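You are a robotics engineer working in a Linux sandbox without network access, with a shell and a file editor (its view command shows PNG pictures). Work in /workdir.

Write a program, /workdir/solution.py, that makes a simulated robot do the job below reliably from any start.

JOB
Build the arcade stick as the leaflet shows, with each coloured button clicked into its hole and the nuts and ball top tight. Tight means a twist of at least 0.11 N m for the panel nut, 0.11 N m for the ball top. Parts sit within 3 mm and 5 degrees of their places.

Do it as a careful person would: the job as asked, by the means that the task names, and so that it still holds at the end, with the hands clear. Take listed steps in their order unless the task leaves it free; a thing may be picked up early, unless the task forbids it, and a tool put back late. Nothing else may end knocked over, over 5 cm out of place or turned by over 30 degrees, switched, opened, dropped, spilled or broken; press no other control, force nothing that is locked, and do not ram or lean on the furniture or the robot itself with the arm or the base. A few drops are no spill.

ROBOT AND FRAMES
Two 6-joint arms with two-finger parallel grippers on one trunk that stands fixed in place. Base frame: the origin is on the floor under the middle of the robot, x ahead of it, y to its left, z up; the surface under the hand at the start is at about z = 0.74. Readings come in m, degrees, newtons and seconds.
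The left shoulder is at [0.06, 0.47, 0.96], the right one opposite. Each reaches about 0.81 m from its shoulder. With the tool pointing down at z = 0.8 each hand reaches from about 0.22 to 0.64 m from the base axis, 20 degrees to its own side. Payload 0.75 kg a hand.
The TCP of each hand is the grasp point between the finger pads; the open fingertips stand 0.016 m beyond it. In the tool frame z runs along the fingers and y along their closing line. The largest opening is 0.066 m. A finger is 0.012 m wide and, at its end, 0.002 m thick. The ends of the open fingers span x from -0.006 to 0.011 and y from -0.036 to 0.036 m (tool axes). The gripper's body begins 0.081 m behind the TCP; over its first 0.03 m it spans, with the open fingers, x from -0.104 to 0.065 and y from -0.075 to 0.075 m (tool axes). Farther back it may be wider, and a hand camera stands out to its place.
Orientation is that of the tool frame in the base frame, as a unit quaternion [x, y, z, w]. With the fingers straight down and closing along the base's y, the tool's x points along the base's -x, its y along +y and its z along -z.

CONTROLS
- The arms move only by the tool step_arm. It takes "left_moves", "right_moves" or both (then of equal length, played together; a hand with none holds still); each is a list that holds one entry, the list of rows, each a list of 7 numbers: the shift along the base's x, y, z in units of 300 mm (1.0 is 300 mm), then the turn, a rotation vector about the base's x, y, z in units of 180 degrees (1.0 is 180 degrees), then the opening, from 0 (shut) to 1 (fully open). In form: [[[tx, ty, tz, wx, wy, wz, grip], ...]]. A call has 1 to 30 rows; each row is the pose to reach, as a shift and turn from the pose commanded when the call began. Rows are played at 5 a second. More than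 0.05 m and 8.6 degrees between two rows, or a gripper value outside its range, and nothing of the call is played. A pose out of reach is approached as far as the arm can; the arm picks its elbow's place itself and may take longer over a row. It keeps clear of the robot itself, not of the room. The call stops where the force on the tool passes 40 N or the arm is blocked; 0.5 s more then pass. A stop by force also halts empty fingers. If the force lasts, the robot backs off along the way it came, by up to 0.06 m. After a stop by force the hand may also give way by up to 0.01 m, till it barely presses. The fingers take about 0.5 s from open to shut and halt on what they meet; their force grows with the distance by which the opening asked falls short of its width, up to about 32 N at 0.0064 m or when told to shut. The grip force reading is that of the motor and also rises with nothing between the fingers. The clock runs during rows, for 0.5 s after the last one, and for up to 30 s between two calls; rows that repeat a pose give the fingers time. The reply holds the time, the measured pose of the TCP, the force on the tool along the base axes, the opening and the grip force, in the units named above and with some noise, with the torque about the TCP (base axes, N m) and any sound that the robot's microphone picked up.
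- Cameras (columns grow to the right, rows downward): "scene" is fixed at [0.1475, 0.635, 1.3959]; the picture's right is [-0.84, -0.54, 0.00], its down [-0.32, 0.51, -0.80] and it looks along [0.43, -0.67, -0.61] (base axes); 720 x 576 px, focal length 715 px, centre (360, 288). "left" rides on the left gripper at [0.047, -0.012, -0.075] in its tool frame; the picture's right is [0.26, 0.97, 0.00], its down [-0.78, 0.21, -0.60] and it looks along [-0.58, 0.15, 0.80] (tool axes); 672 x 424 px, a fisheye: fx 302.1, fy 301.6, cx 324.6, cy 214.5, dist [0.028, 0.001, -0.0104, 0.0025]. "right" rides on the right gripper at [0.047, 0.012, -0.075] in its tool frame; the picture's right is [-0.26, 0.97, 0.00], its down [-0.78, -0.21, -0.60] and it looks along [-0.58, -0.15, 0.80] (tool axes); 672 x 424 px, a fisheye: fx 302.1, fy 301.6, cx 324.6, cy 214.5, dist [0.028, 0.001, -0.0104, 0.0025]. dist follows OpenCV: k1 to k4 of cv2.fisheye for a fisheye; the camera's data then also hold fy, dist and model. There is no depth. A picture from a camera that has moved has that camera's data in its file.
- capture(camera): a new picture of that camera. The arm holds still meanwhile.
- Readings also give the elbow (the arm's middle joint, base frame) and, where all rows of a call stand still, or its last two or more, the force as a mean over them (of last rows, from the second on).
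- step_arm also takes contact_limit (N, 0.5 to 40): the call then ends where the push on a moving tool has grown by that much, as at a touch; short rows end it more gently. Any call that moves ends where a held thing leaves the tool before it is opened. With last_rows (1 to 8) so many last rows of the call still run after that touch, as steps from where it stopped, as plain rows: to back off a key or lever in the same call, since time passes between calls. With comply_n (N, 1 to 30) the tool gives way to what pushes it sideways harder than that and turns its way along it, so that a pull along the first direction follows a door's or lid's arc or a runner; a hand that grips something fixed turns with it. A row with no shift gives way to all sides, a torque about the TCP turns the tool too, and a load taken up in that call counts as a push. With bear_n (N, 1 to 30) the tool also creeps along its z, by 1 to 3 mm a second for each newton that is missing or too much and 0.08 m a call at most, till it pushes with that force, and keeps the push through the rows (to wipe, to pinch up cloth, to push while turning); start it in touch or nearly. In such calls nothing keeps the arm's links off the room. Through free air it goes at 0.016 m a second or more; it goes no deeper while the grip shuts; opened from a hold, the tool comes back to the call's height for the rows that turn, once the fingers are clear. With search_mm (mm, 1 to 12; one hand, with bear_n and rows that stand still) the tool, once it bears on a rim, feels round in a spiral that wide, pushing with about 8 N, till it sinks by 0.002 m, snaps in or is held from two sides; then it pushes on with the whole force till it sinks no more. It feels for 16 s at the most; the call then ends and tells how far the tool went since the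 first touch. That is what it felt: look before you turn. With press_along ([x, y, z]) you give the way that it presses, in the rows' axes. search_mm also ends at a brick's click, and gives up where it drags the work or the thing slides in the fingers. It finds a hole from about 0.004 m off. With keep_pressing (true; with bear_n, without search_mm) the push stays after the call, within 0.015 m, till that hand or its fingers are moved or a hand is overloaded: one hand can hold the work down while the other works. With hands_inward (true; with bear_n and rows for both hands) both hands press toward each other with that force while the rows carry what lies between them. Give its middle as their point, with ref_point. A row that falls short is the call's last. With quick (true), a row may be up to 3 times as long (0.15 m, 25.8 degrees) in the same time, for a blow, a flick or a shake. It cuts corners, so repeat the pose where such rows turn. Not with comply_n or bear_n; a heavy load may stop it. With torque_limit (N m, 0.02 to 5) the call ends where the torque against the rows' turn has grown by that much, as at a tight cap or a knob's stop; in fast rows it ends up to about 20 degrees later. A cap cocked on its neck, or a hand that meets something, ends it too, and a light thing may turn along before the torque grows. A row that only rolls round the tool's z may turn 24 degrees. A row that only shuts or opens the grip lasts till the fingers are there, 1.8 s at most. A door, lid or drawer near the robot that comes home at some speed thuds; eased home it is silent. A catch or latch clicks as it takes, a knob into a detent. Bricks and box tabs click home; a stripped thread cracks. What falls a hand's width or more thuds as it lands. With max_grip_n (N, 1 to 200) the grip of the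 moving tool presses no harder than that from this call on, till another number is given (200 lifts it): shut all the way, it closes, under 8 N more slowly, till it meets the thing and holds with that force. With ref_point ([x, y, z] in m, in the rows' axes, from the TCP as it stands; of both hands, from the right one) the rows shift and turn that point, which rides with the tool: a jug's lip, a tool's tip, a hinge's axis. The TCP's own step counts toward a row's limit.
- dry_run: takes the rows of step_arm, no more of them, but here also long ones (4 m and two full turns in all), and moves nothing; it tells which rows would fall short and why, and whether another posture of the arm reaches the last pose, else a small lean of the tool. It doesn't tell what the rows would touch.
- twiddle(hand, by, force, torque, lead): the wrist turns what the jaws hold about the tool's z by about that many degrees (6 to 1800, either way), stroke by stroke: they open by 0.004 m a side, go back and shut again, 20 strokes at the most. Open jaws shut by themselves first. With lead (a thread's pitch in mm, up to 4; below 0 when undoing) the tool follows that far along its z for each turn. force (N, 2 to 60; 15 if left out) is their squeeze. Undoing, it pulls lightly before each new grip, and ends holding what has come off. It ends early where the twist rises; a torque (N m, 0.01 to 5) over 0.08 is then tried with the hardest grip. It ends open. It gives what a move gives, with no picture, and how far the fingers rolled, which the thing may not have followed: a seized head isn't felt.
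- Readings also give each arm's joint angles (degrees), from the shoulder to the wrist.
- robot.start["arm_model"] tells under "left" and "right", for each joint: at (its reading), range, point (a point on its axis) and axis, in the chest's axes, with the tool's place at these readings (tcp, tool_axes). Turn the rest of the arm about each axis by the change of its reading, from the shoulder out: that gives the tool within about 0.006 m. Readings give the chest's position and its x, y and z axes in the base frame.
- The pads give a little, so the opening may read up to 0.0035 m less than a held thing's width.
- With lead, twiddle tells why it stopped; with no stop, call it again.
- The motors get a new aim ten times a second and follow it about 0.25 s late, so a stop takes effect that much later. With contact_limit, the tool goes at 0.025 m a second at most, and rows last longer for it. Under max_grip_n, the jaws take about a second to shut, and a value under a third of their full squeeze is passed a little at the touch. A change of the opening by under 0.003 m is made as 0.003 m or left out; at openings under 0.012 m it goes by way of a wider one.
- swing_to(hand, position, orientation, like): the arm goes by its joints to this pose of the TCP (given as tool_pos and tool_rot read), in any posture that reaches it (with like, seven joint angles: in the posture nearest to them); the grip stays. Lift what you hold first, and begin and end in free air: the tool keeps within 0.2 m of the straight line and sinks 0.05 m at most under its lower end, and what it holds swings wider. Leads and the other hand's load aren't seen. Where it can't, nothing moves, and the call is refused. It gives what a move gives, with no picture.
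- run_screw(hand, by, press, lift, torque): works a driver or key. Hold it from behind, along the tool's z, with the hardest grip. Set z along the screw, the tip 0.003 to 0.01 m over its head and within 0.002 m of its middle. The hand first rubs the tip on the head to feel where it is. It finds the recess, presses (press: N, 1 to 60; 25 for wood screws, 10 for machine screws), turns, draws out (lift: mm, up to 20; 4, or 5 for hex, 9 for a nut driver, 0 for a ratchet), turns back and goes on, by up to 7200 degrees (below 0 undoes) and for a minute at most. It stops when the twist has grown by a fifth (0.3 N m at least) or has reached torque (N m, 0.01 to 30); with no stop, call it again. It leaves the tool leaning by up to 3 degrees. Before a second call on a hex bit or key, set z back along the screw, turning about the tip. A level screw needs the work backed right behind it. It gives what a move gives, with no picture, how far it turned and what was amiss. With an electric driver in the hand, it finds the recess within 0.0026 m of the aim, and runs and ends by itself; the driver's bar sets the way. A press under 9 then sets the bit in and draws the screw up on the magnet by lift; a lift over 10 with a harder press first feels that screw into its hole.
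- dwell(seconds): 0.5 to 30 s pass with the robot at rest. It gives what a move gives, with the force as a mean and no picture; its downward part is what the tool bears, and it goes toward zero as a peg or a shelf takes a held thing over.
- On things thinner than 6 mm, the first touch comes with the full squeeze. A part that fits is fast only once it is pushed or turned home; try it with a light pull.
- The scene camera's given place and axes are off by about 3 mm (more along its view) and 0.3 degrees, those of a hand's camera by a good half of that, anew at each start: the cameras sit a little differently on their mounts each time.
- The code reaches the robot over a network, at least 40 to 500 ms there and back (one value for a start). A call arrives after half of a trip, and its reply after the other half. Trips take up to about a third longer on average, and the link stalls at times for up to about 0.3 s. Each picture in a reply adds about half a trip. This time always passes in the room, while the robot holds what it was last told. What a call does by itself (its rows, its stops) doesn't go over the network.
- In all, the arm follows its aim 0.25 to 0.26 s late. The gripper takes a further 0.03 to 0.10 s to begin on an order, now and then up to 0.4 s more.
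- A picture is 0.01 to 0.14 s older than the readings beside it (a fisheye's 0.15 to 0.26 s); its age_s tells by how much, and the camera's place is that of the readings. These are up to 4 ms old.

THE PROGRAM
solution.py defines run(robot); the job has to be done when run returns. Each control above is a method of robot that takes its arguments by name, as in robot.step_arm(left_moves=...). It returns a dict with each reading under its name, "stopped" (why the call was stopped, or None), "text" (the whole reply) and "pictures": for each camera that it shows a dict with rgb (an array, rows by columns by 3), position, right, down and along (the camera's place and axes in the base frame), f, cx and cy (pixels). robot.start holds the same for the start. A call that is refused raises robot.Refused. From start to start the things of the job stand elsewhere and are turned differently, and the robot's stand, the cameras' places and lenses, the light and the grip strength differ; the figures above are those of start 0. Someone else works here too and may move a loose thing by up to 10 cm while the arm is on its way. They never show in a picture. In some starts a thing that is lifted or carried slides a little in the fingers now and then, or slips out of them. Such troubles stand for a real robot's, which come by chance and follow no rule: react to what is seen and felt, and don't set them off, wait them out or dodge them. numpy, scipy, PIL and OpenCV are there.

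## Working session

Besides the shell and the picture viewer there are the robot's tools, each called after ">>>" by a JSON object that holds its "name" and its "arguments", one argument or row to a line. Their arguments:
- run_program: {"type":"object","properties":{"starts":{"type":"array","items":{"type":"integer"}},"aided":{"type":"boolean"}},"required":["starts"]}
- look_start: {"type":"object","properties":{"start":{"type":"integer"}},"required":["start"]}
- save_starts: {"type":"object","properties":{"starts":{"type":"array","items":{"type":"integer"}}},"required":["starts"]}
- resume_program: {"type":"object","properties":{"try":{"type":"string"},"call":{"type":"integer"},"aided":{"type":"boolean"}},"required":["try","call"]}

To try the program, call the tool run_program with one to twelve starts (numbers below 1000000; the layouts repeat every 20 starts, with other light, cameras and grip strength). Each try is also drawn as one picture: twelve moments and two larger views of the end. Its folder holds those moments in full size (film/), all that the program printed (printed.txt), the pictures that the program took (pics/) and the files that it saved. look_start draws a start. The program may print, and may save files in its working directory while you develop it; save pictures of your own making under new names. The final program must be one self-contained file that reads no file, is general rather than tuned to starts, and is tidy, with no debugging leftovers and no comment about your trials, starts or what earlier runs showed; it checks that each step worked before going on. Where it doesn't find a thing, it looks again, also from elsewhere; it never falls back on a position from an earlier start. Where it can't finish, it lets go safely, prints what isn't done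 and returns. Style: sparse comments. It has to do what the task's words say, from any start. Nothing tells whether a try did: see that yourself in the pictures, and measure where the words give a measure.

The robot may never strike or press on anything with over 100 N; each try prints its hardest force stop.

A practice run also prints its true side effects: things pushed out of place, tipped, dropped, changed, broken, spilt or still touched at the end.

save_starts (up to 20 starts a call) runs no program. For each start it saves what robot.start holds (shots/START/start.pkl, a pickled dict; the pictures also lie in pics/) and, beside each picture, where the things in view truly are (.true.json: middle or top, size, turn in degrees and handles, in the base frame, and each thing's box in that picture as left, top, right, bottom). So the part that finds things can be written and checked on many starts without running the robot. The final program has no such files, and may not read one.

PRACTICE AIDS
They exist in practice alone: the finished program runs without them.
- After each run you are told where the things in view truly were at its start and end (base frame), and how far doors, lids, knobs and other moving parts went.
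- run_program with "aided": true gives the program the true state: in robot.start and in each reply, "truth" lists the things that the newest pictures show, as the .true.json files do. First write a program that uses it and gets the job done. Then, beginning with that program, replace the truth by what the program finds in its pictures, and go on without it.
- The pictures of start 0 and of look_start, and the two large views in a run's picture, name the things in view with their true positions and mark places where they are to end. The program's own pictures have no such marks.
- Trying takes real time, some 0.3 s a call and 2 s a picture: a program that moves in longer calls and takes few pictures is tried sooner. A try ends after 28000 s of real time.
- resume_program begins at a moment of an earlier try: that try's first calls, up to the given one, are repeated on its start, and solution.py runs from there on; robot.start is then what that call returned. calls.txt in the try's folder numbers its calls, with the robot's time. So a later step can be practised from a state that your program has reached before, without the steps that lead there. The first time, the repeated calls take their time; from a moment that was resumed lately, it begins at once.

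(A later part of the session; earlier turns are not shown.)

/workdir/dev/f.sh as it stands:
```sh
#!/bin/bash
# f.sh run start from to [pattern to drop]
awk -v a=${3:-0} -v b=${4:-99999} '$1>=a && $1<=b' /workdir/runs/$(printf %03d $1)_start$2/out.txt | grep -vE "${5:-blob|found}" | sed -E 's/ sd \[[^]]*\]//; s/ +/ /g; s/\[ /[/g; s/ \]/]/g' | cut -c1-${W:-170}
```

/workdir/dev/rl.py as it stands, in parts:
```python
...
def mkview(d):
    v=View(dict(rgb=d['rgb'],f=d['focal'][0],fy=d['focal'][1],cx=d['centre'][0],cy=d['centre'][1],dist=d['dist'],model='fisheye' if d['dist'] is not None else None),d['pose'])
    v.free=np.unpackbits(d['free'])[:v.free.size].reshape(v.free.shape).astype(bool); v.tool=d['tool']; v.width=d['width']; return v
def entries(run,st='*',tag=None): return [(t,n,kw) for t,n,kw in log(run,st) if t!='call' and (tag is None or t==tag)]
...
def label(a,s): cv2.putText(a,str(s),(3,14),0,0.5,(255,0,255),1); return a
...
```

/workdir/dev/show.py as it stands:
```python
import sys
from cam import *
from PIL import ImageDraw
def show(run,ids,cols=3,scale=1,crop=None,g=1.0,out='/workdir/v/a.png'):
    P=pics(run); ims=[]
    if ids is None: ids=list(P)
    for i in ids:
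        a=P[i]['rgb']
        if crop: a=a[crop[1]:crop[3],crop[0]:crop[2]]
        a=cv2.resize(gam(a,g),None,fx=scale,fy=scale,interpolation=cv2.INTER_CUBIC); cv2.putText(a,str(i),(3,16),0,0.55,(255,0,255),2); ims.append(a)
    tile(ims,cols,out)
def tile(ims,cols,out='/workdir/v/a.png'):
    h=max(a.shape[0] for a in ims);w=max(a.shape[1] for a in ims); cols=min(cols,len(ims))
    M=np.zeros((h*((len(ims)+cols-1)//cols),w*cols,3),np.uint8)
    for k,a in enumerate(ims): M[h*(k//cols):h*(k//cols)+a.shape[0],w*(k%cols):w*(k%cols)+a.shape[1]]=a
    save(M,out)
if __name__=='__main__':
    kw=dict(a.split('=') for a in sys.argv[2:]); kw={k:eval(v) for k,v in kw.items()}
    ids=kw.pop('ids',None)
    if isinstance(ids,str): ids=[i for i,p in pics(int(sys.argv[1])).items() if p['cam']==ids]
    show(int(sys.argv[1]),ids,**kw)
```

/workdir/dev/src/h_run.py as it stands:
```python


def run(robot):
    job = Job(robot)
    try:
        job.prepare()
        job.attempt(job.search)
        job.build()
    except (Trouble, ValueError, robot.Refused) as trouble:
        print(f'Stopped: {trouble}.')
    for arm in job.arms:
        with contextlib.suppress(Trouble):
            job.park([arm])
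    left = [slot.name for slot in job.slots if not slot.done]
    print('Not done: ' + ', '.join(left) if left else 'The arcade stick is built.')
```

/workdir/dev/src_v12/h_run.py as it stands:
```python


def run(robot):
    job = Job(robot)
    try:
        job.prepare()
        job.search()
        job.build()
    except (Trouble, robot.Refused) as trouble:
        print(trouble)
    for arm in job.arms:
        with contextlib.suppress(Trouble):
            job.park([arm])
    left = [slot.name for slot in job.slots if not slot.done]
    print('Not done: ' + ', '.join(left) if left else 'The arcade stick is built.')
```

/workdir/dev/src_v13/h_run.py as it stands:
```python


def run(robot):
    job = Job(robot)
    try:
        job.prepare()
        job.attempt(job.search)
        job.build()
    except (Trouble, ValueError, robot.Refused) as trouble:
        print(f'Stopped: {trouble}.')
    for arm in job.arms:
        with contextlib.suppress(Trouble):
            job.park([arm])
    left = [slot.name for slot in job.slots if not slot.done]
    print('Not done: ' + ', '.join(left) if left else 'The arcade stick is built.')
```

```bash
cd /workdir/dev; cat s7.py; cat src/g_job.py src/h_run.py | head -300
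```

```text
def run_(robot):
    robot = Spy(robot); c = restore(robot)
    ball = lambda: next(p for p in c.parts if p.kind == 'ball')
    def truth(tag): print(tag, len(Spy.calls), [(x['centre'], x['yaw'], x['tilt']) for x in robot.truth or () if 'ball' in x['name']], 'est', ball().middle.round(3))
    for turn, drop in ((70, 0), (70, 0), (0, 0.03), (0, 0.09)):
        b = ball(); b.pose = frame(b.middle - 0.0155 * EZ); b.checked = True
        pose = next(c.spots(b, [rot(EY * turn * DEG)]))
        _, arm, grip = plan([c.right], b, pose, c.obstacles(b))
        c.pick(b, arm, grip)
        if not drop: c.set_down(arm, pose)
        else:
            c.travel(arm, shifted(c.spun(arm, pose) @ inv(arm.grasp), drop * EZ)); arm.held = None; arm.jaws(0.06); robot.dwell(seconds=4); b.pose = pose
        c.review(ball())
        if c.lacks('ball'): print('lost', [(x['centre'], x['yaw'], x['tilt']) for x in robot.truth or () if 'ball' in x['name']]); c.search('ball', c.lost_at)
        truth(f'turn {turn} drop {drop} aim {pose[:3, 3].round(3)}')


SQUEEZE = {'joystick': 32, 'board': 25, 'panel': 32, 'nut': 28, 'button': 25, 'sleeve': 12, 'washer': 18, 'ball': 15}
CENTRE = [(0, 0, 0)]
# In mm: the heights above home at which a part is let go and at which it is lined up, its play, and the points that count.
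SEATS = {'joystick': (0, 18.5, 0.45, [(x, y, 0) for x in (-22, 22) for y in (-22, 22)]), 'board': (0, 11, 0.7, [(0, 38, 0), (0, -38, 0)]),
         'panel': (0, 18, 0.8, [(y, x, 0) for x, y in STUDS]), 'nut': (5.7, 12.5, 0.45, CENTRE), 'button': (6.5, 20, 0.5, [(0, 0, 7)]),
         'sleeve': (18, 47, 0.5, CENTRE), 'washer': (20, 46, 0.5, CENTRE), 'ball': (5.5, 12, 0.4, CENTRE)}
HOME, AWKWARD, TWIST = 2.4 * MM, 1.7, 0.14
SCREWED = ('nut', 'ball')
FASTENED = SCREWED + ('button',)
SPINS = {'joystick': (0, 180), 'board': (0,), 'panel': (0,)}


class Slot:
    """A part's place in the finished stick."""

    def __init__(self, name, at, yaw=0):
        self.name, self.kind = name, name.split()[-1]
        self.nominal = frame(np.array(at) * MM, rot(EZ * yaw * DEG))
        self.part, self.done, self.tries = None, False, 0


def steps():
    """The leaflet's steps; within a step the order is free."""
    return [[Slot('joystick', (*POCKET, 758))], [Slot('board', (*np.mean(POSTS, 0), 764))], [Slot('panel', (0, 0, 800), -90)],
            [Slot('nut', (x, y, 803)) for x, y in STUDS],
            [Slot(f'{colour} button', (v, -u, 780)) for (u, v), colour in zip(HOLES, COLOURS)],
            [Slot('sleeve', (*POCKET, 802))], [Slot('washer', (*POCKET, 803))], [Slot('ball', (*POCKET, 838.8))]]


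class Job(Cell):
    def __init__(self, robot):
        super().__init__(robot)
        self.steps = steps()

    def goal(self, slot):
        return self.case.pose @ slot.nominal

    @property
    def slots(self):
        return sum(self.steps, [])

    def loose(self, slot):
        """The parts that would do for the slot and have no place yet."""
        return [p for p in self.parts if p.name == slot.name and all(p is not s.part for s in self.slots)]

    def forget(self, part):
        super().forget(part)
        for slot in self.slots:
            slot.part = None if slot.part is part else slot.part

    def check_grasp(self, arm, free=True, pushed=False):
        """Measures how the part sits in the fingers, and returns the view. A bigger slip has to explain it clearly better."""
        part, view, best = arm.held, self.look(arm, free, pushed), None
        R, pivot = np.kron(np.eye(2), arm.pose[:3, :3]), part.middle if part.kind == 'ball' else apply(arm.pose, PAD)
        if arm.width < 3 * MM:
            raise Trouble(f'the {part.name} left the fingers')
        for slip in (((1.5, 0.5, 1.5), (1, 2.5, 1.5)), ((4, 0.5, 4), (2, 10, 2)), ((2, 1, 2), 9)):
            fit = align([view], [part], R @ spread(*slip) @ R.T, self.obstacles(part), pivot)
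            if fit and (not best or fit.merit > 1.15 * best.merit + 2):
                best = fit
        note('refit', part, [view], best)
        if not best or best.share < 0.27:
            raise Trouble(f'the {part.name} is not in the fingers as expected')
        part.pose = moved(part.pose, best.d, best.pivot)
        arm.grasp = inv(arm.pose) @ part.pose
        return view

    def comes_along(self, arm):
        """Pulls lightly on the held part; tells whether the hand rises and the part is seen to rise with it."""
        start, before = arm.pose, arm.held.at[2]
        for height in (5, 8, 11, 14):
            arm.move(shifted(start, height * MM * EZ), 0.02, free=False)
            note('pull', (arm.at - start[:3, 3]) * 1e3, arm.force)
            if arm.at[2] - start[2, 3] > 5.5 * MM:
                self.check_grasp(arm, False)
                return arm.held.at[2] - before > 4 * MM
            if height > 5 and arm.force[2] < -6:
                break
        arm.move(start, 0.02, free=False)
        return False

    def review(self, part):
        """Finds a part afresh from close by."""
        views, known = self.inspect(part.middle, 0.14 + 0.6 * part.size), self.obstacles(part)
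        fits = polish(part, views, known, spread(3, 3)), recognise([part.kind], part.middle, views, known, True)
        self.forget(part)
        self.accept(max(filter(None, fits), key=lambda p: p.merit, default=None), 0.42, True)

    def pick(self, part, arm, grip):
        """Takes the part, unless it first has to be looked at again; tells whether it did."""
        tilted = part.tilt > 0.5 * DEG
        if tilted and not part.checked:
            return self.review(part)
        T = part.pose @ grip.pose
        hover = max(apply(part.pose, part.shape.skin)[:, 2].max() - apply(T, PAD)[2], 0) + 0.022
        self.travel(arm, shifted(T, hover * EZ), grip.open)
        view, cov = self.look(arm), spread((3, 3, 0.6), 2 if tilted else (0.3, 0.3, 2))
        hidden = len(seen_edges(view, [part], self.obstacles(part))[0]) < 25
        if not (self.refit(part, [view], cov, 0.33 if part.checked else 0.47) or hidden and part.checked):
            arm.shunned += [arm.inverse(T)] * part.checked
            return self.review(part)
        T = part.pose @ grip.pose
        arm.settle(shifted(T, (hover - 0.012) * EZ), MM, [PAD], 3)
        short = arm.sink(T[2, 3], step=6 * MM)
        if grip.scrapes:
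            short = arm.sink(T[2, 3] - 5 * MM, step=2 * MM) - 5 * MM
        note('at pick', arm, T, short)
        arm.held, arm.grip, arm.grasp = part, grip, inv(arm.pose) @ part.pose
        if short < 4 * MM:
            with contextlib.suppress(Trouble):
                arm.jaws(0, SQUEEZE[part.kind], 6)
            note('shut', arm, grip)
        if short >= 4 * MM or arm.adrift or not -5.5 * MM < arm.width - grip.width < 3 * MM:
            arm.shunned.append(arm.inverse(T))
            self.release(arm)
            self.review(part)
            raise Trouble(f'the fingers missed the {part.name}')
        if self.case.distance(part.at[None])[0] < 0.04 and part.at[2] > 0.772 and part.size < 0.05 and not self.comes_along(arm):
            self.release(arm)
            raise Trouble(f'the {part.name} sits fast')
        arm.move(arm.within_reach(shifted(arm.pose, 0.025 * EZ)), 0.04)
        self.check_grasp(arm)
        return True

    def release(self, arm):
        arm.held = None
        arm.jaws(max(arm.width + 6 * MM, arm.grip.loose), rows=4)
        arm.move(arm.within_reach(shifted(arm.pose, 0.035 * EZ)), 0.05, free=False)

    def spun(self, arm, goal):
        """The goal, turned about its axis as suits the hand that holds the part."""
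        goals = [goal @ frame(R=rot(EZ * spin * DEG)) for spin in SPINS.get(arm.held.kind, range(0, 360, 5))]
        for lift in (0, 2 * MM, 4 * MM):
            k = easiest(arm, [shifted(g @ inv(arm.grasp), lift * EZ) for g in goals], arm.grip.loose, self.obstacles(arm.held))[1]
            if k is not None:
                return goals[k]
        raise Trouble(f'the {arm.held.name} cannot be set down the way it is held')

    def spots(self, part, turns, *avoid):
        """Poses, with these turns, in which the part would rest on a free piece of the mat."""
        others, floor = [t for t in (*self.obstacles(part), *avoid) if t is not self.bench], [self.bench]
        places = [self.place(x, y, 757) for x in (-170, -145, -120) for y in range(-300, 61, 20)]
        room = [min(t.distance(np.array([p]))[0] for t in others) - 0.5 * part.size for p in places]
        worth = [min(r, 0.035) - 0.03 * norm(p - self.place(-130, -20, 757)) for p, r in zip(places, room)]
        chosen = []
        for k in np.argsort(worth)[::-1]:
            if room[k] > 5 * MM and len(chosen) < 3 and all(norm(places[k] - p) > 0.07 for p in chosen):
                chosen.append(places[k])
        if part.kind in ('panel', 'washer'):
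            yield frame(self.place(*NESTS[part.kind]), self.bench.pose[:3, :3])
        for place, R in itertools.product(chosen, turns):
            yield resting(part.put(frame(place - R @ sum(part.shape.bounds) / 2, R)), floor).pose

    def set_down(self, arm, pose):
        part, pose = arm.held, self.spun(arm, pose)
        self.travel(arm, shifted(pose @ inv(arm.grasp), 0.02 * EZ))
        self.check_grasp(arm)
        arm.settle(shifted(pose @ inv(arm.grasp), 5 * MM * EZ), 2 * MM, [PAD], 2)
        arm.sink((pose @ inv(arm.grasp))[2, 3] - MM, 2 * MM, 2 * MM)
        self.release(arm)
        upright = part.tilt < 15 * DEG
        part.pose = pose
        if not (upright and self.refit(part, [self.look(arm)], spread((3, 3, 0.3), (0.3, 0.3, 3)), 0.4)):
            self.review(part)

    def restage(self, part, goal, limit=np.inf):
        """Moves the part to where it is easier to take: upright if that can be done, else onto its side. False if neither can."""
        things = self.obstacles(part)
        spins = range(0, 360, 30) if part.kind in SPINS else (0,)
        upright = [rot(EZ * a * DEG) @ goal[:3, :3] for a in spins]
        tip = rot(unit(np.cross(EZ, part.axis) + 1e-6 * EX) * (np.clip(part.tilt, 85 * DEG, 100 * DEG) - part.tilt))
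        lying = [rot(EZ * a * DEG) @ tip @ part.pose[:3, :3] for a in range(0, 360, 45) if part.tilt > 45 * DEG]
        for turns in (upright, lying):
            options = []
            for pose in self.spots(part, turns):
                first = plan(self.arms, part, pose, things)
                after = goal if turns is upright else next(self.spots(part, upright), goal)
                second = first and plan(self.arms, part.put(pose), after, things, turns is upright and part.kind in SCREWED)
                if first and (max(first[0] - first[2].cost, second[0]) < limit if second else turns is upright and part.tilt > 20 * DEG):
                    options.append((first[0] + (second[0] if second else 10), first, pose))
            if options:
                _, (_, arm, grip), pose = min(options, key=lambda o: o[0])
                note('stage', part, arm, grip, pose)
                if self.pick(part, arm, grip):
                    self.set_down(arm, pose)
                return True
        return False

    def make_room(self, part):
        """Sets aside a small part that stands close to this one; False if there is none to move."""
        others = [p for p in self.parts if p.kind in SMALL and p is not part and all(p is not s.part for s in self.slots)]
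        for other in sorted(others, key=lambda p: part.distance(p.middle[None])[0]):
            for pose in self.spots(other, [np.eye(3)], part) if part.distance(other.middle[None])[0] < 0.042 else ():
                choice = part.distance(pose[None, :3, 3])[0] > 0.05 and plan(self.arms, other, pose, self.obstacles(other))
                if choice:
                    note('stage', other, *choice[1:], pose)
                    if self.pick(other, *choice[1:]):
                        self.set_down(choice[1], pose)
                    return True
        return False

    def draw_case(self, arm, near):
        """Slides the case so near to the shoulder, as far as the nests leave room: wide parts are held safely only with little lean."""
        way = self.bench.pose[:3, :3] @ (-0.79, 0.61, 0)
        shift = way * min(0.053 - (self.case.at - self.bench.at) @ way, norm((arm.shoulder - self.case.at)[:2]) - near)
        if shift @ way < 0.012:
            return
        there = self.case.put(shifted(self.case.pose, shift))
        for _ in range(5):
            if not self.make_room(there):
                break
        if any(there.distance(apply(p.pose, p.shape.skin)).min() < 3 * MM for p in self.parts if not p.fitted):
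            return
        holds = [Grip((-76, -50 * arm.side, 789), tool_turn(arm.side * np.pi / 2, lean * DEG, roll), 3.8, opening=18)
                 for lean in range(0, 46, 5) for roll in (0, np.pi)]
        k = easiest(arm, [self.case.pose @ hold.pose for hold in holds], holds[0].open, self.obstacles())[1]
        if k is None:
            return
        T, arm.grip = self.case.pose @ holds[k].pose, holds[k]
        self.travel(arm, shifted(T, 0.035 * EZ), arm.grip.open)
        self.look(arm)
        arm.settle(shifted(T, 0.02 * EZ), MM, [PAD], 3)
        if arm.sink(T[2, 3], step=7 * MM) < 4 * MM:
            arm.jaws(0, 25, 6)
            start = arm.at
            arm.move(shifted(arm.pose, shift), 0.02, free=False, rest=False)
            for _ in range(3):
                short = (start + shift - arm.at) * (1, 1, 0)
                arm.send([arm.nudged(np.r_[short * s, 0, 0, 0]) for s in (0.25, 0.5, 0.7, 0.7)])
            note('drawn', shift * 1e3, (arm.at - start) * 1e3, arm.force)
            self.shift_stick(np.r_[arm.at - start, 0, 0, 0], start)
            arm.move(arm.pose, free=False)
        self.release(arm)
        self.overview()

    def rehearse(self, arm, T):
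        """The panel will hide the case, so the empty hand first learns its errors there; and what it will cover must still sit right."""
        self.travel(arm, T, 0.045)
        view = self.look(arm)
        for slot in self.slots[:2] * (self.slots[2].tries > 1):
            if not (self.sits(slot, [view], HOME) or self.examine(slot, HOME)):
                slot.done = False
                self.forget(slot.part)
                raise Trouble(f'the {slot.name} has come out of its place')

    def choose(self, parts, goal):
        """The first upright part that is easy to bring to the goal, else the easiest, as (cost, arm, grip, part); or None."""
        choices = []
        for part in parts:
            choice = part.tilt < 20 * DEG and plan(self.arms, part, goal, self.obstacles(part), part.kind in SCREWED)
            choices += [(*choice, part)] if choice else []
            if choice and choice[0] < AWKWARD:
                break
        return min(choices, key=lambda c: c[0], default=None)

    def fetch(self, slot, goal):
        """Takes a part for the slot, in a grip that suits its goal; returns the arm."""
        for _ in range(9):
            if self.lacks(slot.name):
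                self.search(slot.name, self.lost_at)
            loose = sorted(self.loose(slot), key=lambda p: (p.tilt > 20 * DEG, norm(p.at - goal[:3, 3])))
            loose = [p for p in loose if norm(p.at - goal[:3, 3]) < 0.03] or loose
            if not loose:
                raise Trouble(f'no {slot.name} is in sight')
            cost, arm, grip, part = self.choose(loose, goal) or [None] * 4
            if part:
                note('plan', part, cost, arm, grip)
                if (part.kind in FASTENED or grip.scrapes) and cost > AWKWARD and self.restage(part, goal, cost - 0.6):
                    continue
                if part.kind == 'panel' and norm(part.at - goal[:3, 3]) > 0.15:
                    self.rehearse(arm, shifted(goal @ grip.pose, 0.02 * EZ))
                if self.pick(part, arm, grip):
                    return arm
            elif not any(self.restage(p, goal) for p in loose) and not any(self.make_room(p) for p in loose):
                self.barred += [loose[0].middle] * (slot.tries % 3 == 0)
                self.review(loose[0])
                break
        raise Trouble(f'the {slot.name} cannot be brought to its place')

    def seat(self, arm, slot):
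        """Lowers the held part into its close fit, a little aside each time that it catches; returns its goal as it is turned."""
        part = arm.held
        lift, hover, within, points = (np.array(x) * MM for x in SEATS[part.kind])
        for last in (part.kind == 'panel', True):
            goal = shifted(self.spun(arm, shifted(self.goal(slot), lift * EZ)), -lift * EZ)
            if part.kind in SCREWED:
                goal = self.turnable(arm, goal, lift)[0]
            self.travel(arm, shifted(goal @ inv(arm.grasp), (0.066 if part.kind == 'panel' else hover + 0.012) * EZ))
            if self.check_grasp(arm).sure or last:
                break
            self.overview()
        if part.kind == 'panel':
            arm.settle(shifted(goal @ inv(arm.grasp), 0.06 * EZ), 2 * MM, apply(arm.grasp, points))
            arm.sink(arm.at[2] - 0.036, 8 * MM, 0.012)
        in_case = inv(self.case.pose) @ goal
        # A held button looks a little nearer to the camera than it is.
        parallax = 0.5 * MM * np.cross(EZ, arm.pose[:3, 1]) * (part.kind == 'button')
        for k in range(9):
```

```bash
cd /workdir/dev; cat rl.py | head -80; W=170 ./f.sh 054 10 200 400 | head -90
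```

```text
from lib import *
import pickle,glob
from show import tile,gam,save
np.set_printoptions(precision=2,suppress=True,linewidth=220)
def rdir(run,st='*'): return sorted(glob.glob(f'/workdir/runs/{run:03d}_start{st}'))[0]
def log(run,st='*'):
    with open(rdir(run,st)+'/log.pkl','rb') as f:
        while True:
            try: yield pickle.load(f)
            except (EOFError,pickle.UnpicklingError): return
def mkview(d):
    v=View(dict(rgb=d['rgb'],f=d['focal'][0],fy=d['focal'][1],cx=d['centre'][0],cy=d['centre'][1],dist=d['dist'],model='fisheye' if d['dist'] is not None else None),d['pose'])
    v.free=np.unpackbits(d['free'])[:v.free.size].reshape(v.free.shape).astype(bool); v.tool=d['tool']; v.width=d['width']; return v
def entries(run,st='*',tag=None): return [(t,n,kw) for t,n,kw in log(run,st) if t!='call' and (tag is None or t==tag)]
def mmdeg(d): return np.r_[d[:3]*1e3,d[3:]/DEG]
def zoom(v,X,half,px=320,g=.6,things=(),others=(),up=EZ):
    X=np.array(X,float); d=unit(X-v.eye); ex=unit(np.cross(d,up)); ey=np.cross(d,ex); s=2*half/px; o=X-ex*half-ey*half
    G=o+np.arange(px)[None,:,None]*ex*s+np.arange(px)[:,None,None]*ey*s
    a=gam(cv2.remap(v.rgb,v.project(G).astype(np.float32),None,cv2.INTER_CUBIC),g)
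    if things:
        P=seen_edges(v,things,others)[0]; r=P-v.eye; Q=v.eye+r*(((X-v.eye)@d)/(r@d))[:,None]-o
        for u in np.c_[Q@ex,Q@ey]/s:
            if np.abs(u).max()<3000: cv2.circle(a,tuple(np.round(u*16).astype(int)),18,(255,0,255),-1,cv2.LINE_AA,4)
    return a
def overlay(v,things=(),others=(),scale=1,g=.7,mask=False):
    a=cv2.resize(gam(v.rgb,g),None,fx=scale,fy=scale,interpolation=cv2.INTER_CUBIC)
    if mask:
        m=cv2.resize(v.free.astype(np.uint8),a.shape[1::-1]); a[cv2.morphologyEx(m,cv2.MORPH_GRADIENT,np.ones((2,2),np.uint8))>0]=(0,255,0)
    if things:
        for u in v.project(seen_edges(v,things,others)[0]): cv2.circle(a,tuple(np.round(((u+.5)*scale-.5)*16).astype(int)),14,(255,0,255),-1,cv2.LINE_AA,4)
    return a
def label(a,s): cv2.putText(a,str(s),(3,14),0,0.5,(255,0,255),1); return a
class Fake:
    def __init__(s,st): s.start=pickle.load(open(f'/workdir/shots/{st%20}/start.pkl','rb'))awk: fatal: cannot open file `/workdir/runs/044_start10/out.txt' for reading: No such file or directory
```

View /workdir/runs/054_start10/film.png

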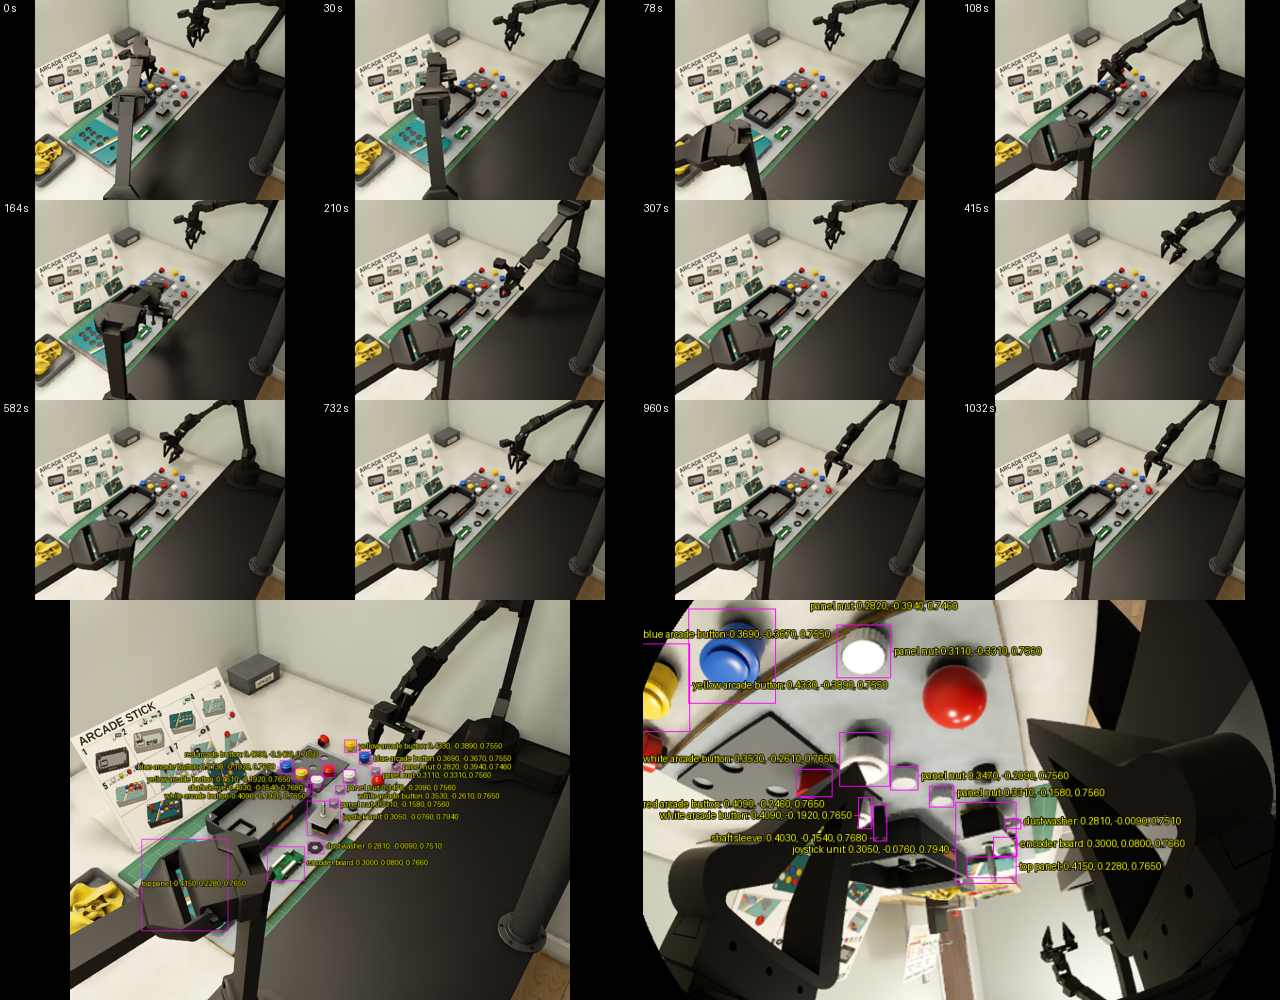

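```bash
cd /workdir/dev; cat f.sh; W=170 ./f.sh 54 10 200 400 | head -70; cat > t118.py <<'E'
from rl import *
E=entries(54,10)
print([(t,n) for t,n,kw in E][:100])
E
python3 t118.py
```

```text
#!/bin/bash
# f.sh run start from to [pattern to drop]
awk -v a=${3:-0} -v b=${4:-99999} '$1>=a && $1<=b' /workdir/runs/$(printf %03d $1)_start$2/out.txt | grep -vE "${5:-blob|found}" | sed -E 's/ sd \[[^]]*\]//; s/ +/ /g; s/\[ /[/g; s/ \]/]/g' | cut -c1-${W:-170}
211 look right [-161.26 -241.44 817.01] innov [-0.35 0.91 -0.18 -0. 0.01 0.1] n 136 sh 0.74 
211 refit ball [-0.44 2.02 -0.54 0. 0. -0.] n 66 sh 0.89 -> [-166.08 -236.52 749.21]
212 settle 0 [-0.08 -0.39 -0.17 -0.05 0.11 -0.33] [-0.08 -0.38 -0.17]
213 sink [-162.63 -239.75 798.11] lag 0.4 [0.1 0.3 2.]
214 sink [-162.91 -239.65 791.87] lag 0.1 [1. 0.1 2.]
215 sink [-162.5 -239.76 785.83] lag 0.0 [0.9 0. 1.7]
216 sink [-163.22 -239.97 778.96] lag -0.8 [-0.3 -0.5 1.4]
217 sink [-163.44 -239.91 777.05] lag 0.1 [0.3 0.7 1.7]
218 sink [-163.65 -240.03 775.74] lag -0.2 [-0.4 -0.1 2.]
218 at pick err [-0.41 -0.12 -0.52 0.02 -0.1 0.01] -0.0005201669926857555
219 shut width 33.8 of 35.0 15.9
221 look right [-163.62 -240.37 798.63] innov [-0.15 0.12 0.09 0.02 -0.01 -0.12] n 102 sh 0.79 
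221 refit ball [0.85 -1.73 1.64 0.01 0.01 0.] n 58 sh 0.78 -> [-165.23 -238.66 773.83]
225 look right [-160.65 -278.93 792.83] innov [0.01 -0.51 -0.74 -0.11 0.03 -0.03] n 153 sh 0.74 
225 refit ball [-0.38 -0.2 -1.6 0. 0. -0.] n 58 sh 0.83 -> [-183.53 -279.41 779.8]
226 settle 0 [-1.74 -0.79 -0.35 -0.23 0.32 -0.43] [-1.79 -0.75 -0.3]
227 sink [-159.25 -278.97 777.58] lag 0.2 [-3.6 -0.2 1.7]
228 sink [-159.27 -279.38 775.3] lag -0.1 [-2.6 -0.9 1.4]
229 sink [-158.96 -279.4 773.32] lag -0.1 [-2.6 -1.5 1.3]
234 look right [-194.82 -281.32 840.56] innov [-1.16 -0.59 0.73 0.02 0.1 -0.] n 133 sh 0.80 
237 look right [-179.14 -284.26 843.41] innov [0.41 -0.1 -0.1 -0.15 0.09 -0.05] n 130 sh 0.56 
241 look right [-167.67 -311.92 837.5] innov [-0.37 -0.58 -0.28 0.16 0.16 -0.05] n 380 sh 0.72 
245 look right [-193.14 -281.61 838.64] innov [-0.17 0.29 0.59 0.07 0.1 0.13] n 131 sh 0.80 
248 look right [-176.09 -283.35 843.17] innov [-0.99 -0. 0.4 -0.04 0.17 0.05] n 133 sh 0.56 
252 look right [-165.17 -311.85 836.92] innov [-0.02 -0.04 0. 0.09 0.01 0.16] n 382 sh 0.72 
255 look right [-163.25 -282.33 817.39] innov [-0.41 0.23 -0.19 0.02 -0.13 0.03] n 129 sh 0.75 
255 refit ball [-0.51 2.1 -0.14 0. 0. 0.] n 66 sh 0.87 -> [-167.83 -277.26 751.]
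256 settle 0 [0.16 -0.59 0.04 0.11 0.26 -0.28] [0.13 -0.56 0.06]
257 sink [-165.43 -280.32 799.25] lag -0.1 [1. -0.3 2.5]
258 sink [-165.53 -280.69 793.17] lag -0.1 [0.2 0.4 1.3]
259 sink [-165.87 -280.78 787.15] lag -0.1 [1.2 0.2 2.9]
260 sink [-165.91 -280.52 780.76] lag -0.5 [-0.1 -0.2 1.4]
261 sink [-166.67 -280.76 777.61] lag -0.9 [-0.8 -0.6 1.3]
261 at pick err [-1.69 -0.11 -0.44 -0.21 0.1 0.03] -0.0004416607474599932
262 shut width 33.8 of 35.0 12.6
264 look right [-166.72 -281.62 800.81] innov [-0.22 -0.44 0.03 -0.02 -0.13 0.03] n 104 sh 0.89 
264 refit ball [0.15 -2.44 1.55 1.51 3.48 3.62] n 59 sh 0.81 -> [-168.68 -280.58 775.81]
267 look right [-160.64 -279.71 791.45] innov [0.26 -0.16 -0.26 -0.01 0.04 0.08] n 137 sh 0.70 
267 refit ball [-0.43 0.05 -0.9 -0. 0. 0.] n 58 sh 0.79 -> [-184.15 -279.81 780.78]
268 settle 0 [-0.26 -0.08 0.32 0.12 0.11 -0.34] [-0.27 -0. 0.34]
269 sink [-160.31 -280.26 774.05] lag -0.7 [-3. -1. 1.3]
270 sink [-159.79 -280.56 772.33] lag -0.3 [-3. -1.2 1.8]
271 sink [-159.4 -280.44 771.17] lag -0.1 [-3.4 -2. 2.3]
276 look right [-196.35 -283.24 839.5] innov [-0.2 -0.35 0.63 0.06 0.05 -0.04] n 133 sh 0.80 
279 look right [-178.17 -284.34 842.83] innov [-0.22 0.09 0.05 -0.03 0.06 -0.01] n 129 sh 0.54 
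283 look right [-168.88 -311.93 836.54] innov [0.08 -0.33 0.03 0.05 0.01 0.03] n 382 sh 0.72 
287 look right [-194.78 -280.51 839.11] innov [-0.57 0.13 0.69 0.07 0.1 0.03] n 134 sh 0.82 
290 look right [-177.69 -282.54 842.5] innov [-0.13 0.13 0.1 -0.04 0.05 -0.05] n 134 sh 0.56 
294 look right [-167.12 -310.34 836.27] innov [-0.27 -0. 0.02 0.09 0.07 0.04] n 383 sh 0.72 
297 look right [-166.12 -275.34 815.96] innov [-0.44 0.26 0.26 -0.16 0.06 -0.08] n 188 sh 0.82 
297 refit ball [1.25 0.52 -0.97 -0. 0. -0.] n 59 sh 0.80 -> [-168.27 -277.49 749.52]
298 settle 0 [0.39 -0.74 0.71 0.14 0.14 -0.42] [0.35 -0.69 0.71]
299 sink [-166.13 -274.69 797.72] lag 0.4 [-0.4 1. 2.5]
300 sink [-165.55 -274.15 791.39] lag 0.0 [0.7 0.2 1.2]
301 sink [-165.42 -274.57 786.16] lag 0.8 [0.9 1.5 2.9]
302 sink [-165.44 -274.91 780.39] lag 0.9 [1.2 1.3 1.8]
303 sink [-165.09 -275.39 775.66] lag -0.3 [0.3 0.9 3.]
303 at pick err [0.08 -0.49 -1.05 -0.09 -0.11 0.55] -0.0010519937907472743
304 shut width 33.4 of 35.0 12.2
306 look right [-165.87 -275.77 800.12] innov [-0.14 0.25 0.13 -0.03 0.03 -0.1] n 132 sh 0.81 
306 refit ball [0.96 -0.27 2.53 0. -0. -0.] n 58 sh 0.87 -> [-168.26 -278.11 776.55]
313 look right [-195.09 -281.23 838.13] innov [-0.41 -0.1 0.61 0.06 0.07 0.05] n 135 sh 0.80 
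316 look right [-177.61 -284.42 841.31] innov [-0.13 -0.59 0.24 0.35 -0.32 0.31] n 132 sh 0.56 
320 look right [-169.18 -312.09 835.15] innov [0.07 -0.36 -0.23 0.05 0.03 0.02] n 381 sh 0.73 
323 look right [-167.35 -275.99 816.89] innov [-0.19 0.08 0.07 -0.1 0.02 -0.12] n 180 sh 0.83 
323 refit ball [1.22 0.75 -1.06 0. -0. 0.] n 59 sh 0.74 -> [-169.76 -277.69 749.55]
324 settle 0 [-0.42 0.82 -0.44 -0.25 -0.02 0.18] [-0.41 0.76 -0.43]
325 sink [-165.82 -275.73 798.81] lag 0.3 [0.3 1.4 3.2]
326 sink [-165.95 -276.08 792.35] lag -0.2 [-0.2 0.1 1.3]
327 sink [-165.4 -276.29 786.64] lag 0.1 [0.3 0.8 2.]
[('look', 211), ('refit', 211), ('look', 221), ('refit', 221), ('look', 225), ('refit', 225), ('look', 234), ('look', 237), ('look', 241), ('look', 245), ('look', 248), ('look', 252), ('look', 255), ('refit', 255), ('look', 264), ('refit', 264), ('look', 267), ('refit', 267), ('look', 276), ('look', 279), ('look', 283), ('look', 287), ('look', 290), ('look', 294), ('look', 297), ('refit', 297), ('look', 306), ('refit', 306), ('look', 313), ('look', 316), ('look', 320), ('look', 323), ('refit', 323), ('look', 332), ('refit', 332), ('look', 339), ('look', 342), ('look', 346)]
```

```bash
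cd /workdir/dev; cat > t118.py <<'E'
from rl import *
E=entries(54,10)
ims=[]
ball=None
for t,n,kw in E:
    if t=='refit': 
        print(n, {k:type(v).__name__ for k,v in kw.items()} if ball is None else '');ball=1
for t,n,kw in E:
    if t=='look':
        if not ims: print(kw.keys())
        v=mkview(kw['view'] if 'view' in kw else kw)
        # find red blob nearest centre
        a=v.rgb.astype(int); m=((a[...,0]>2.0*a[...,1]+10)&(a[...,0]>60)).astype(np.uint8)
        k,lab,st,cen=cv2.connectedComponentsWithStats(m)
        j=1+np.argmax(st[1:,4]); x,y=cen[j]; r=int(max(st[j,2:4])*0.75)
        crop=cv2.getRectSubPix(v.rgb,(2*r,2*r),(float(x),float(y)))
        ims.append(label(cv2.resize(gam(crop,.7),(200,200),interpolation=cv2.INTER_CUBIC),n))
tile(ims,7)
E
python3 t118.py
```

```text
211 {'kind': 'str', 'before': 'ndarray', 'pose': 'ndarray'}
221 
225 
255 
264 
267 
297 
306 
323 
332 
dict_keys(['view', 'hand', 'q', 'sure', 'kit', 'case', 'parts'])
```

View /workdir/v/a.png

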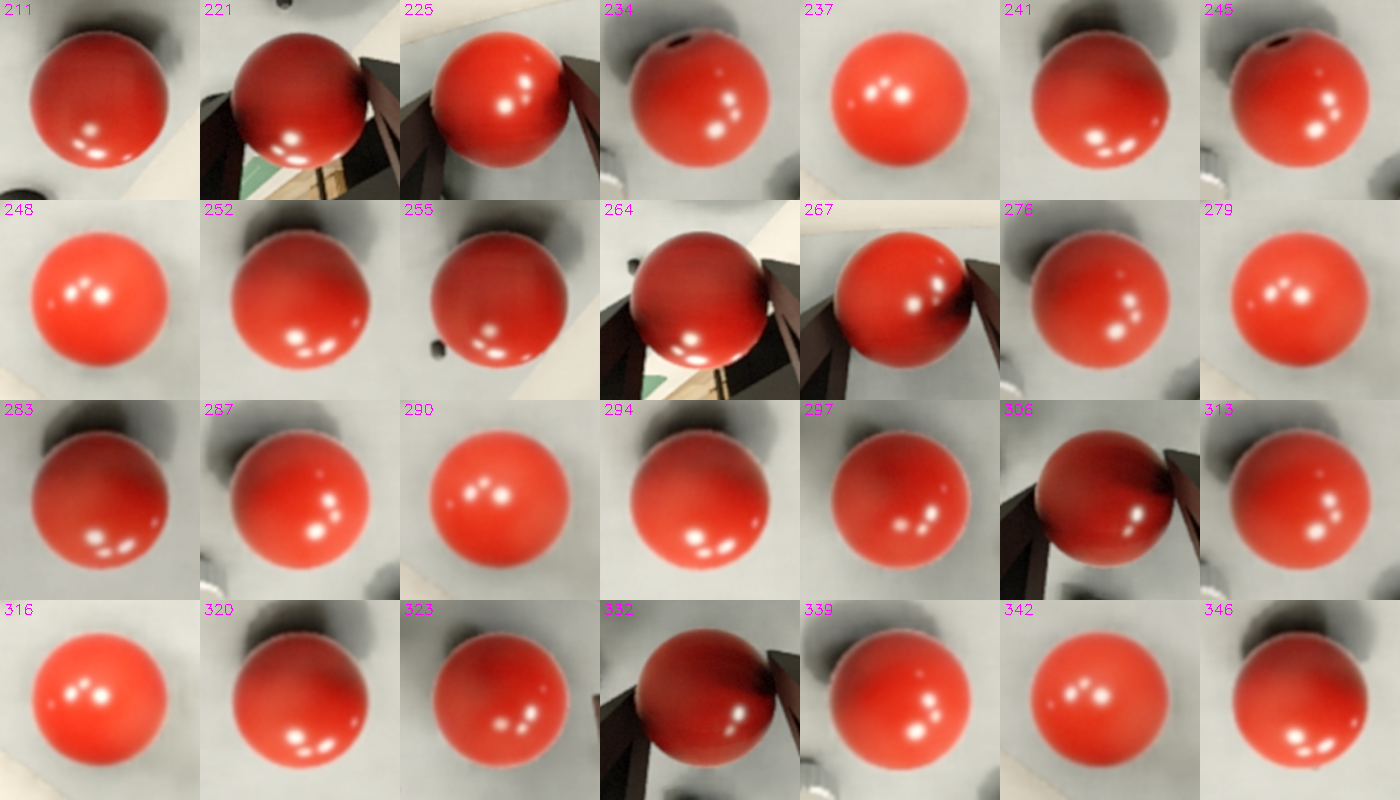

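```bash
cd /workdir/dev; cat src/g_job.py src/h_run.py | tail -n +285
```

```text
        lift, hover, within, points = (np.array(x) * MM for x in SEATS[part.kind])
        for last in (part.kind == 'panel', True):
            goal = shifted(self.spun(arm, shifted(self.goal(slot), lift * EZ)), -lift * EZ)
            if part.kind in SCREWED:
                goal = self.turnable(arm, goal, lift)[0]
            self.travel(arm, shifted(goal @ inv(arm.grasp), (0.066 if part.kind == 'panel' else hover + 0.012) * EZ))
            if self.check_grasp(arm).sure or last:
                break
            self.overview()
        if part.kind == 'panel':
            arm.settle(shifted(goal @ inv(arm.grasp), 0.06 * EZ), 2 * MM, apply(arm.grasp, points))
            arm.sink(arm.at[2] - 0.036, 8 * MM, 0.012)
        in_case = inv(self.case.pose) @ goal
        # A held button looks a little nearer to the camera than it is.
        parallax = 0.5 * MM * np.cross(EZ, arm.pose[:3, 1]) * (part.kind == 'button')
        for k in range(9):
            aside = 0.4 * MM * np.sqrt(max(k - 1, 0)) * level(2.4 * k) + parallax
            for again in range(3):
                arm.settle(shifted(goal @ inv(arm.grasp), aside + hover * EZ), within, apply(arm.grasp, points), 8)
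                if not again:
                    self.check_grasp(arm, pushed=part.kind in FASTENED)
                    goal = self.case.pose @ in_case
                off = norm((apply(part.pose, points) - apply(goal, points) - aside)[:, :2], axis=1).max()
                note('seat', k, 'off %.2f' % (off * 1e3), mmdeg(gap(part.pose, goal)))
                if off < 1.4 * within:
                    break
            z = arm.at[2] - part.at[2] + goal[2, 3] + lift
            if off > 3 * MM:
                continue
            if part.kind in SCREWED:
                arm.sink(z - 2 * MM, 2 * MM, 2.5 * MM)
                if self.start_thread(arm, goal):
                    return goal
            elif arm.sink(z - MM, step=3 * MM) < min(0.4 * (hover - lift), 8 * MM):
                return goal
            note('blocked', mmdeg(gap(part.pose, goal)))
        raise Trouble(f'the {part.name} does not go into its place')

    def turnable(self, arm, goal, lift):
        """The poses, 5 degrees apart, through which the held part can be turned clockwise around its goal."""
        def free(k):
            T = shifted(goal @ frame(R=rot(EZ * k * 5 * DEG)) @ inv(arm.grasp), lift * EZ)
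            return strain(arm, T) < np.inf and arm.room(T) > 3 * DEG and clearance(arm, [T], arm.grip.loose, self.obstacles(arm.held)) > 0
        before, after = (len(list(itertools.takewhile(free, ks))) for ks in (range(1, 7), range(-1, -16, -1)))
        return [goal @ frame(R=rot(EZ * k * 5 * DEG)) for k in range(before, -after - 1, -1)]

    def start_thread(self, arm, goal):
        """Turns the part, which rests on its thread, a first bit; tells whether it then bears a light pull."""
        lift = arm.held.at[2] - goal[2, 3]
        note('rests', mmdeg(gap(arm.held.pose, goal)))
        poses = [shifted(g, lift * EZ) @ inv(arm.grasp) for g in self.turnable(arm, goal, lift)]
        poses = poses[int(np.argmin([norm(gap(T, arm.pose)[3:]) for T in poses])):]
        arm.follow([arm.joints(T) for T in poses], free=False)
        note('turned', len(poses), mmdeg(gap(arm.pose, poses[-1])), arm.force)
        if not self.comes_along(arm):
            return True
        arm.follow(arm.line(shifted(arm.pose, 0.008 * EZ), 0.05) + [arm.joints(shifted(T, 0.012 * EZ)) for T in poses[::-1]])
        return False

    def turn(self, slot, most):
        """Turns the part stroke by stroke till the twist stops the hand, by so many turns at most; tells by how many."""
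        part, first = slot.part, self.goal(slot)[:3, 3]
        arm, run = sweep(self.arms, part.put(frame(first)), self.obstacles(part))
        width, last = run[0].open, len(run) - 1
        note('sweep', arm.name, len(run), angle(run[0].pose[:3, 2], -EZ) / DEG)
        height = np.clip(part.at[2] - first[2], 0, SEATS[part.kind][0] * MM)
        self.travel(arm, shifted(frame(first) @ run[-1].pose, 0.03 * EZ), width)
        self.look(arm)
        arm.move(shifted(frame(first) @ run[-1].pose, (height + 3 * MM) * EZ), 0.04)
        trim, drift, turned = np.zeros(3), np.zeros(3), 0
        for count in itertools.count():
            part.pose = shifted(self.goal(slot), max(0, height - 0.9 * MM * turned) * EZ)
            poses = [frame(part.at) @ grip.pose for grip in run]
            path = [arm.joints(shifted(T, trim + drift * k / last)) for k, T in enumerate(poses)]
            arm.follow(path[::-1][1:], width, rest=False, free=False, wait=True)
            miss = poses[0][:3, 3] - arm.at
            trim = np.clip(trim + miss * (0.8 if count < 2 else 0.4), -8 * MM, 8 * MM)
            if count < 2 and norm(miss) > 2.5 * MM:
                arm.follow(path[1:], rest=False, free=False)
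                continue
            arm.follow(path[1:], 0, rest=False, free=False, wait=True, max_grip_n=SQUEEZE[part.kind], torque_limit=TWIST)
            turned += np.argmin([norm(gap(T, arm.pose)[3:]) for T in poses]) / 72
            off, stalled = arm.at - poses[-1][:3, 3], arm.reply['stopped']
            lost = not stalled and arm.width < 0.7 * run[0].width or norm((part.at - first)[:2]) > 0.015
            note('stroke', '%.2f' % turned, miss * 1e3, mmdeg(gap(arm.pose, poses[-1])), arm.force, '%.2f' % (arm.torque[2] + 0.15 * gap(arm.pose, poses[-1])[5] / DEG), int(bool(stalled)))
            if stalled or lost or turned >= most:
                break
            drift = np.clip(drift - 0.4 * (off + miss) * (1, 1, 0), -4 * MM, 4 * MM)
            if count % 5 == 2 or norm(off[:2]) > 2.5 * MM:
                arm.jaws(width)
                self.look(arm, pushed=True)
        arm.follow([arm.q], width, free=False)
        arm.move(arm.within_reach(shifted(arm.pose, 0.035 * EZ)), 0.05, free=False)
        self.look(arm, pushed=True)
        if lost:
            raise Trouble(f'the {part.name} got away while it was turned')
        return turned

    def screw(self, slot):
        """Turns the part till the twist has stopped the hand twice running, or till the pads must long have been slipping on it."""
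        left = np.clip((slot.part.at - self.goal(slot)[:3, 3])[2] / MM, 0, SEATS[slot.kind][0]) + 2.5
        for again in range(5):
            turned = self.turn(slot, left)
            left -= turned
            if left <= 0 or again and turned < 0.6:
                return
        raise Trouble(f'the {slot.name} turns stiffly')

    def press(self, part):
        """Pushes a button home with shut fingers; tells whether it clicked."""
        poses = [shifted(part.pose, 0.011 * EZ) @ grip.pose for group in grips('button') for grip in group[::3]]
        choices = [(*easiest(arm, poses, 0, self.obstacles(part)), arm) for arm in self.arms]
        _, k, arm = min(choices, key=lambda c: c[0] + 0.5 * (norm(c[2].at - part.at) > 0.15))
        if k is None:
            raise Trouble(f'no hand can press the {part.name}')
        self.travel(arm, shifted(poses[k], 0.012 * EZ), 0)
        arm.settle(shifted(poses[k], 2 * MM * EZ), 1.5 * MM, [PAD], 3)
        arm.heard = ''
        for _ in range(20):
            arm.send([arm.nudged(np.r_[-3 * MM * s * EZ, 0, 0, 0]) for s in (0.5, 1, 1)])
            note('press', (arm.at - poses[k][:3, 3]) * 1e3, arm.force, arm.heard)
            if 'snap' in arm.heard or norm(arm.force) > 25:
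                break
        arm.move(shifted(poses[k], 0.015 * EZ), 0.05, free=False)
        return 'snap' in arm.heard

    def find_shaft(self):
        """Measures where the shaft's tip stands, by the sleeve once that is on, and moves there the slots of what goes on it."""
        joystick, sleeve = self.slots[0], self.slots[-3]
        part, tip = (sleeve.part, 0.042) if sleeve.done else (joystick.part, 0.086)
        views = self.inspect(apply(part.pose, (tip - 0.016) * EZ), 0.14)
        if not self.refit(part, views, spread((1.5, 1.5, 0.5), (0.5, 0.5, 0)), 0.25):
            raise Trouble('the shaft is not seen')
        for slot in self.slots[-3:]:
            slot.nominal[:2, 3] = apply(inv(self.case.pose) @ part.pose, tip * EZ)[:2]
        note('shaft', sleeve.nominal[:2, 3] * 1e3)

    def is_in(self, slot, high):
        """Whether the slot's part is in its place, or at most so high above it."""
        part, off = slot.part, gap(slot.part.pose, self.goal(slot))
        twist = wrap(off[5], np.pi if part.kind == 'joystick' else 2 * np.pi) * (part.kind in SPINS)
        note('sits', mmdeg(off))
        return norm(off[:2]) < 2.5 * MM and off[2] < high and part.tilt < 6 * DEG and abs(twist) < 3 * DEG

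    def sits(self, slot, views, high):
        return self.refit(slot.part, views, spread((1.5, 1.5, 3), 1.5)) and self.is_in(slot, high)

    def examine(self, slot, high):
        return self.sits(slot, self.inspect(slot.part.middle, 0.13 + 0.5 * slot.part.size), high)

    def insert(self, slot):
        """Fetches the slot's part and lets it go in its place."""
        if slot in self.slots[-3:]:
            self.find_shaft()
        if slot.kind in ('board', 'panel'):
            self.draw_case(self.left, 0.69 if slot.kind == 'board' else 0.655)
        lift = SEATS[slot.kind][0] * MM
        arm = self.fetch(slot, shifted(self.goal(slot), lift * EZ))
        goal = self.seat(arm, slot)
        slot.part = arm.held
        self.release(arm)
        slot.part.pose = shifted(goal, lift * EZ * (slot.kind in FASTENED))
        return self.sits(slot, [self.look(arm, pushed=slot.kind in FASTENED)], 0.012 if slot.kind in FASTENED else HOME)

    def recheck(self, slot, high):
        """After a failure, finds what is in the slot now. The slot keeps it if it sits right; else it is loose."""
        goal, slot.part = self.goal(slot), None
        for part in self.loose(slot):
            if norm((part.at - goal[:3, 3])[:2]) < 0.02 and part.at[2] > goal[2, 3] - 0.01:
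                self.forget(part)
        if self.lacks(slot.name):
            part = Thing(slot.kind, SHAPES[slot.kind], goal)
            views = self.inspect(part.middle, 0.13 + 0.5 * part.size)
            fits = [polish(part.put(shifted(goal, h * MM * EZ)), views, self.obstacles(), spread(2, 3)) for h in {0, *SEATS[slot.kind][:2]}]
            if slot.kind == 'washer':
                fits.append(recognise([slot.kind], part.middle + 0.02 * EZ, views, self.obstacles(), True))
            note('blob', part.at, 'slot', fits)
            part = max(filter(None, fits), key=lambda p: p.merit, default=None)
            if part and part.name == slot.name and part.share > 0.42:
                slot.part, part.checked = part, True
                self.parts.append(part)
                slot.part = part if self.is_in(slot, high) else None

    def fill(self, slot):
        """Puts the slot's part in, unless it is there already, and fastens it. One that will not fasten is taken out again."""
        high = {'button': 0.012, 'nut': 0.009, 'ball': 0.009}.get(slot.kind, HOME)
        slot.tries += 1
        if slot.tries > 1:
            self.recheck(slot, high if slot.tries % 4 else HOME)
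        if not (slot.part or self.insert(slot) or self.examine(slot, high)):
            raise Trouble(f'the {slot.name} does not sit right')
        if slot.kind in SCREWED:
            self.screw(slot)
        clicked = slot.kind == 'button' and self.press(slot.part)
        if slot.kind in FASTENED and not clicked and not self.examine(slot, HOME):
            raise Trouble(f'the {slot.name} is not home')
        if slot.kind != 'joystick':
            slot.part.pose = self.goal(slot)
        slot.part.fitted = slot.done = True
        for arm in self.arms:
            arm.creep += {'panel': 1, 'nut': 1, 'button': 0.3}.get(slot.kind, 0)
        if slot.kind == 'nut':
            self.overview()

    def free_hand(self, arm):
        """Sets down what the hand still holds, if need be where it is, and forgets what it has lost."""
        part = arm.held
        turns = [rot(EZ * heading(part.pose[:3, 0]))] * int(part.tilt < 20 * DEG) + [rot(EZ * a * DEG) @ part.pose[:3, :3] for a in (0, 60, -60)]
        for pose in self.spots(part, turns):
            if arm.holding:
                with contextlib.suppress(Trouble):
                    self.set_down(arm, pose)
        if arm.holding:
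            with contextlib.suppress(Trouble):
                arm.sink(TABLE, step=8 * MM)
        if arm.held:
            self.forget(part)
            self.release(arm)

    def recover(self):
        for arm in self.arms:
            with contextlib.suppress(Trouble):
                if arm.held:
                    self.free_hand(arm)
        with contextlib.suppress(Trouble):
            self.overview()

    def next_slot(self):
        """An open slot of the first open step; one that keeps failing waits for the others, and is given up in the end."""
        step = next((step for step in self.steps if not all(slot.done for slot in step)), [])
        return min((slot for slot in step if not slot.done and slot.tries < 8), key=lambda slot: slot.tries // 4, default=None)

    def attempt(self, step, *args):
        try:
            step(*args)
        except (Trouble, ValueError) as trouble:
            note('TROUBLE', trouble)
            print(f'Setback: {trouble}.')
            self.recover()

    def build(self):
        for slot in iter(self.next_slot, None):
            note('SLOT', self, slot)
            self.attempt(self.fill, slot)


def run(robot):
    job = Job(robot)
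    try:
        job.prepare()
        job.attempt(job.search)
        job.build()
    except (Trouble, ValueError, robot.Refused) as trouble:
        print(f'Stopped: {trouble}.')
    for arm in job.arms:
        with contextlib.suppress(Trouble):
            job.park([arm])
    left = [slot.name for slot in job.slots if not slot.done]
    print('Not done: ' + ', '.join(left) if left else 'The arcade stick is built.')
```

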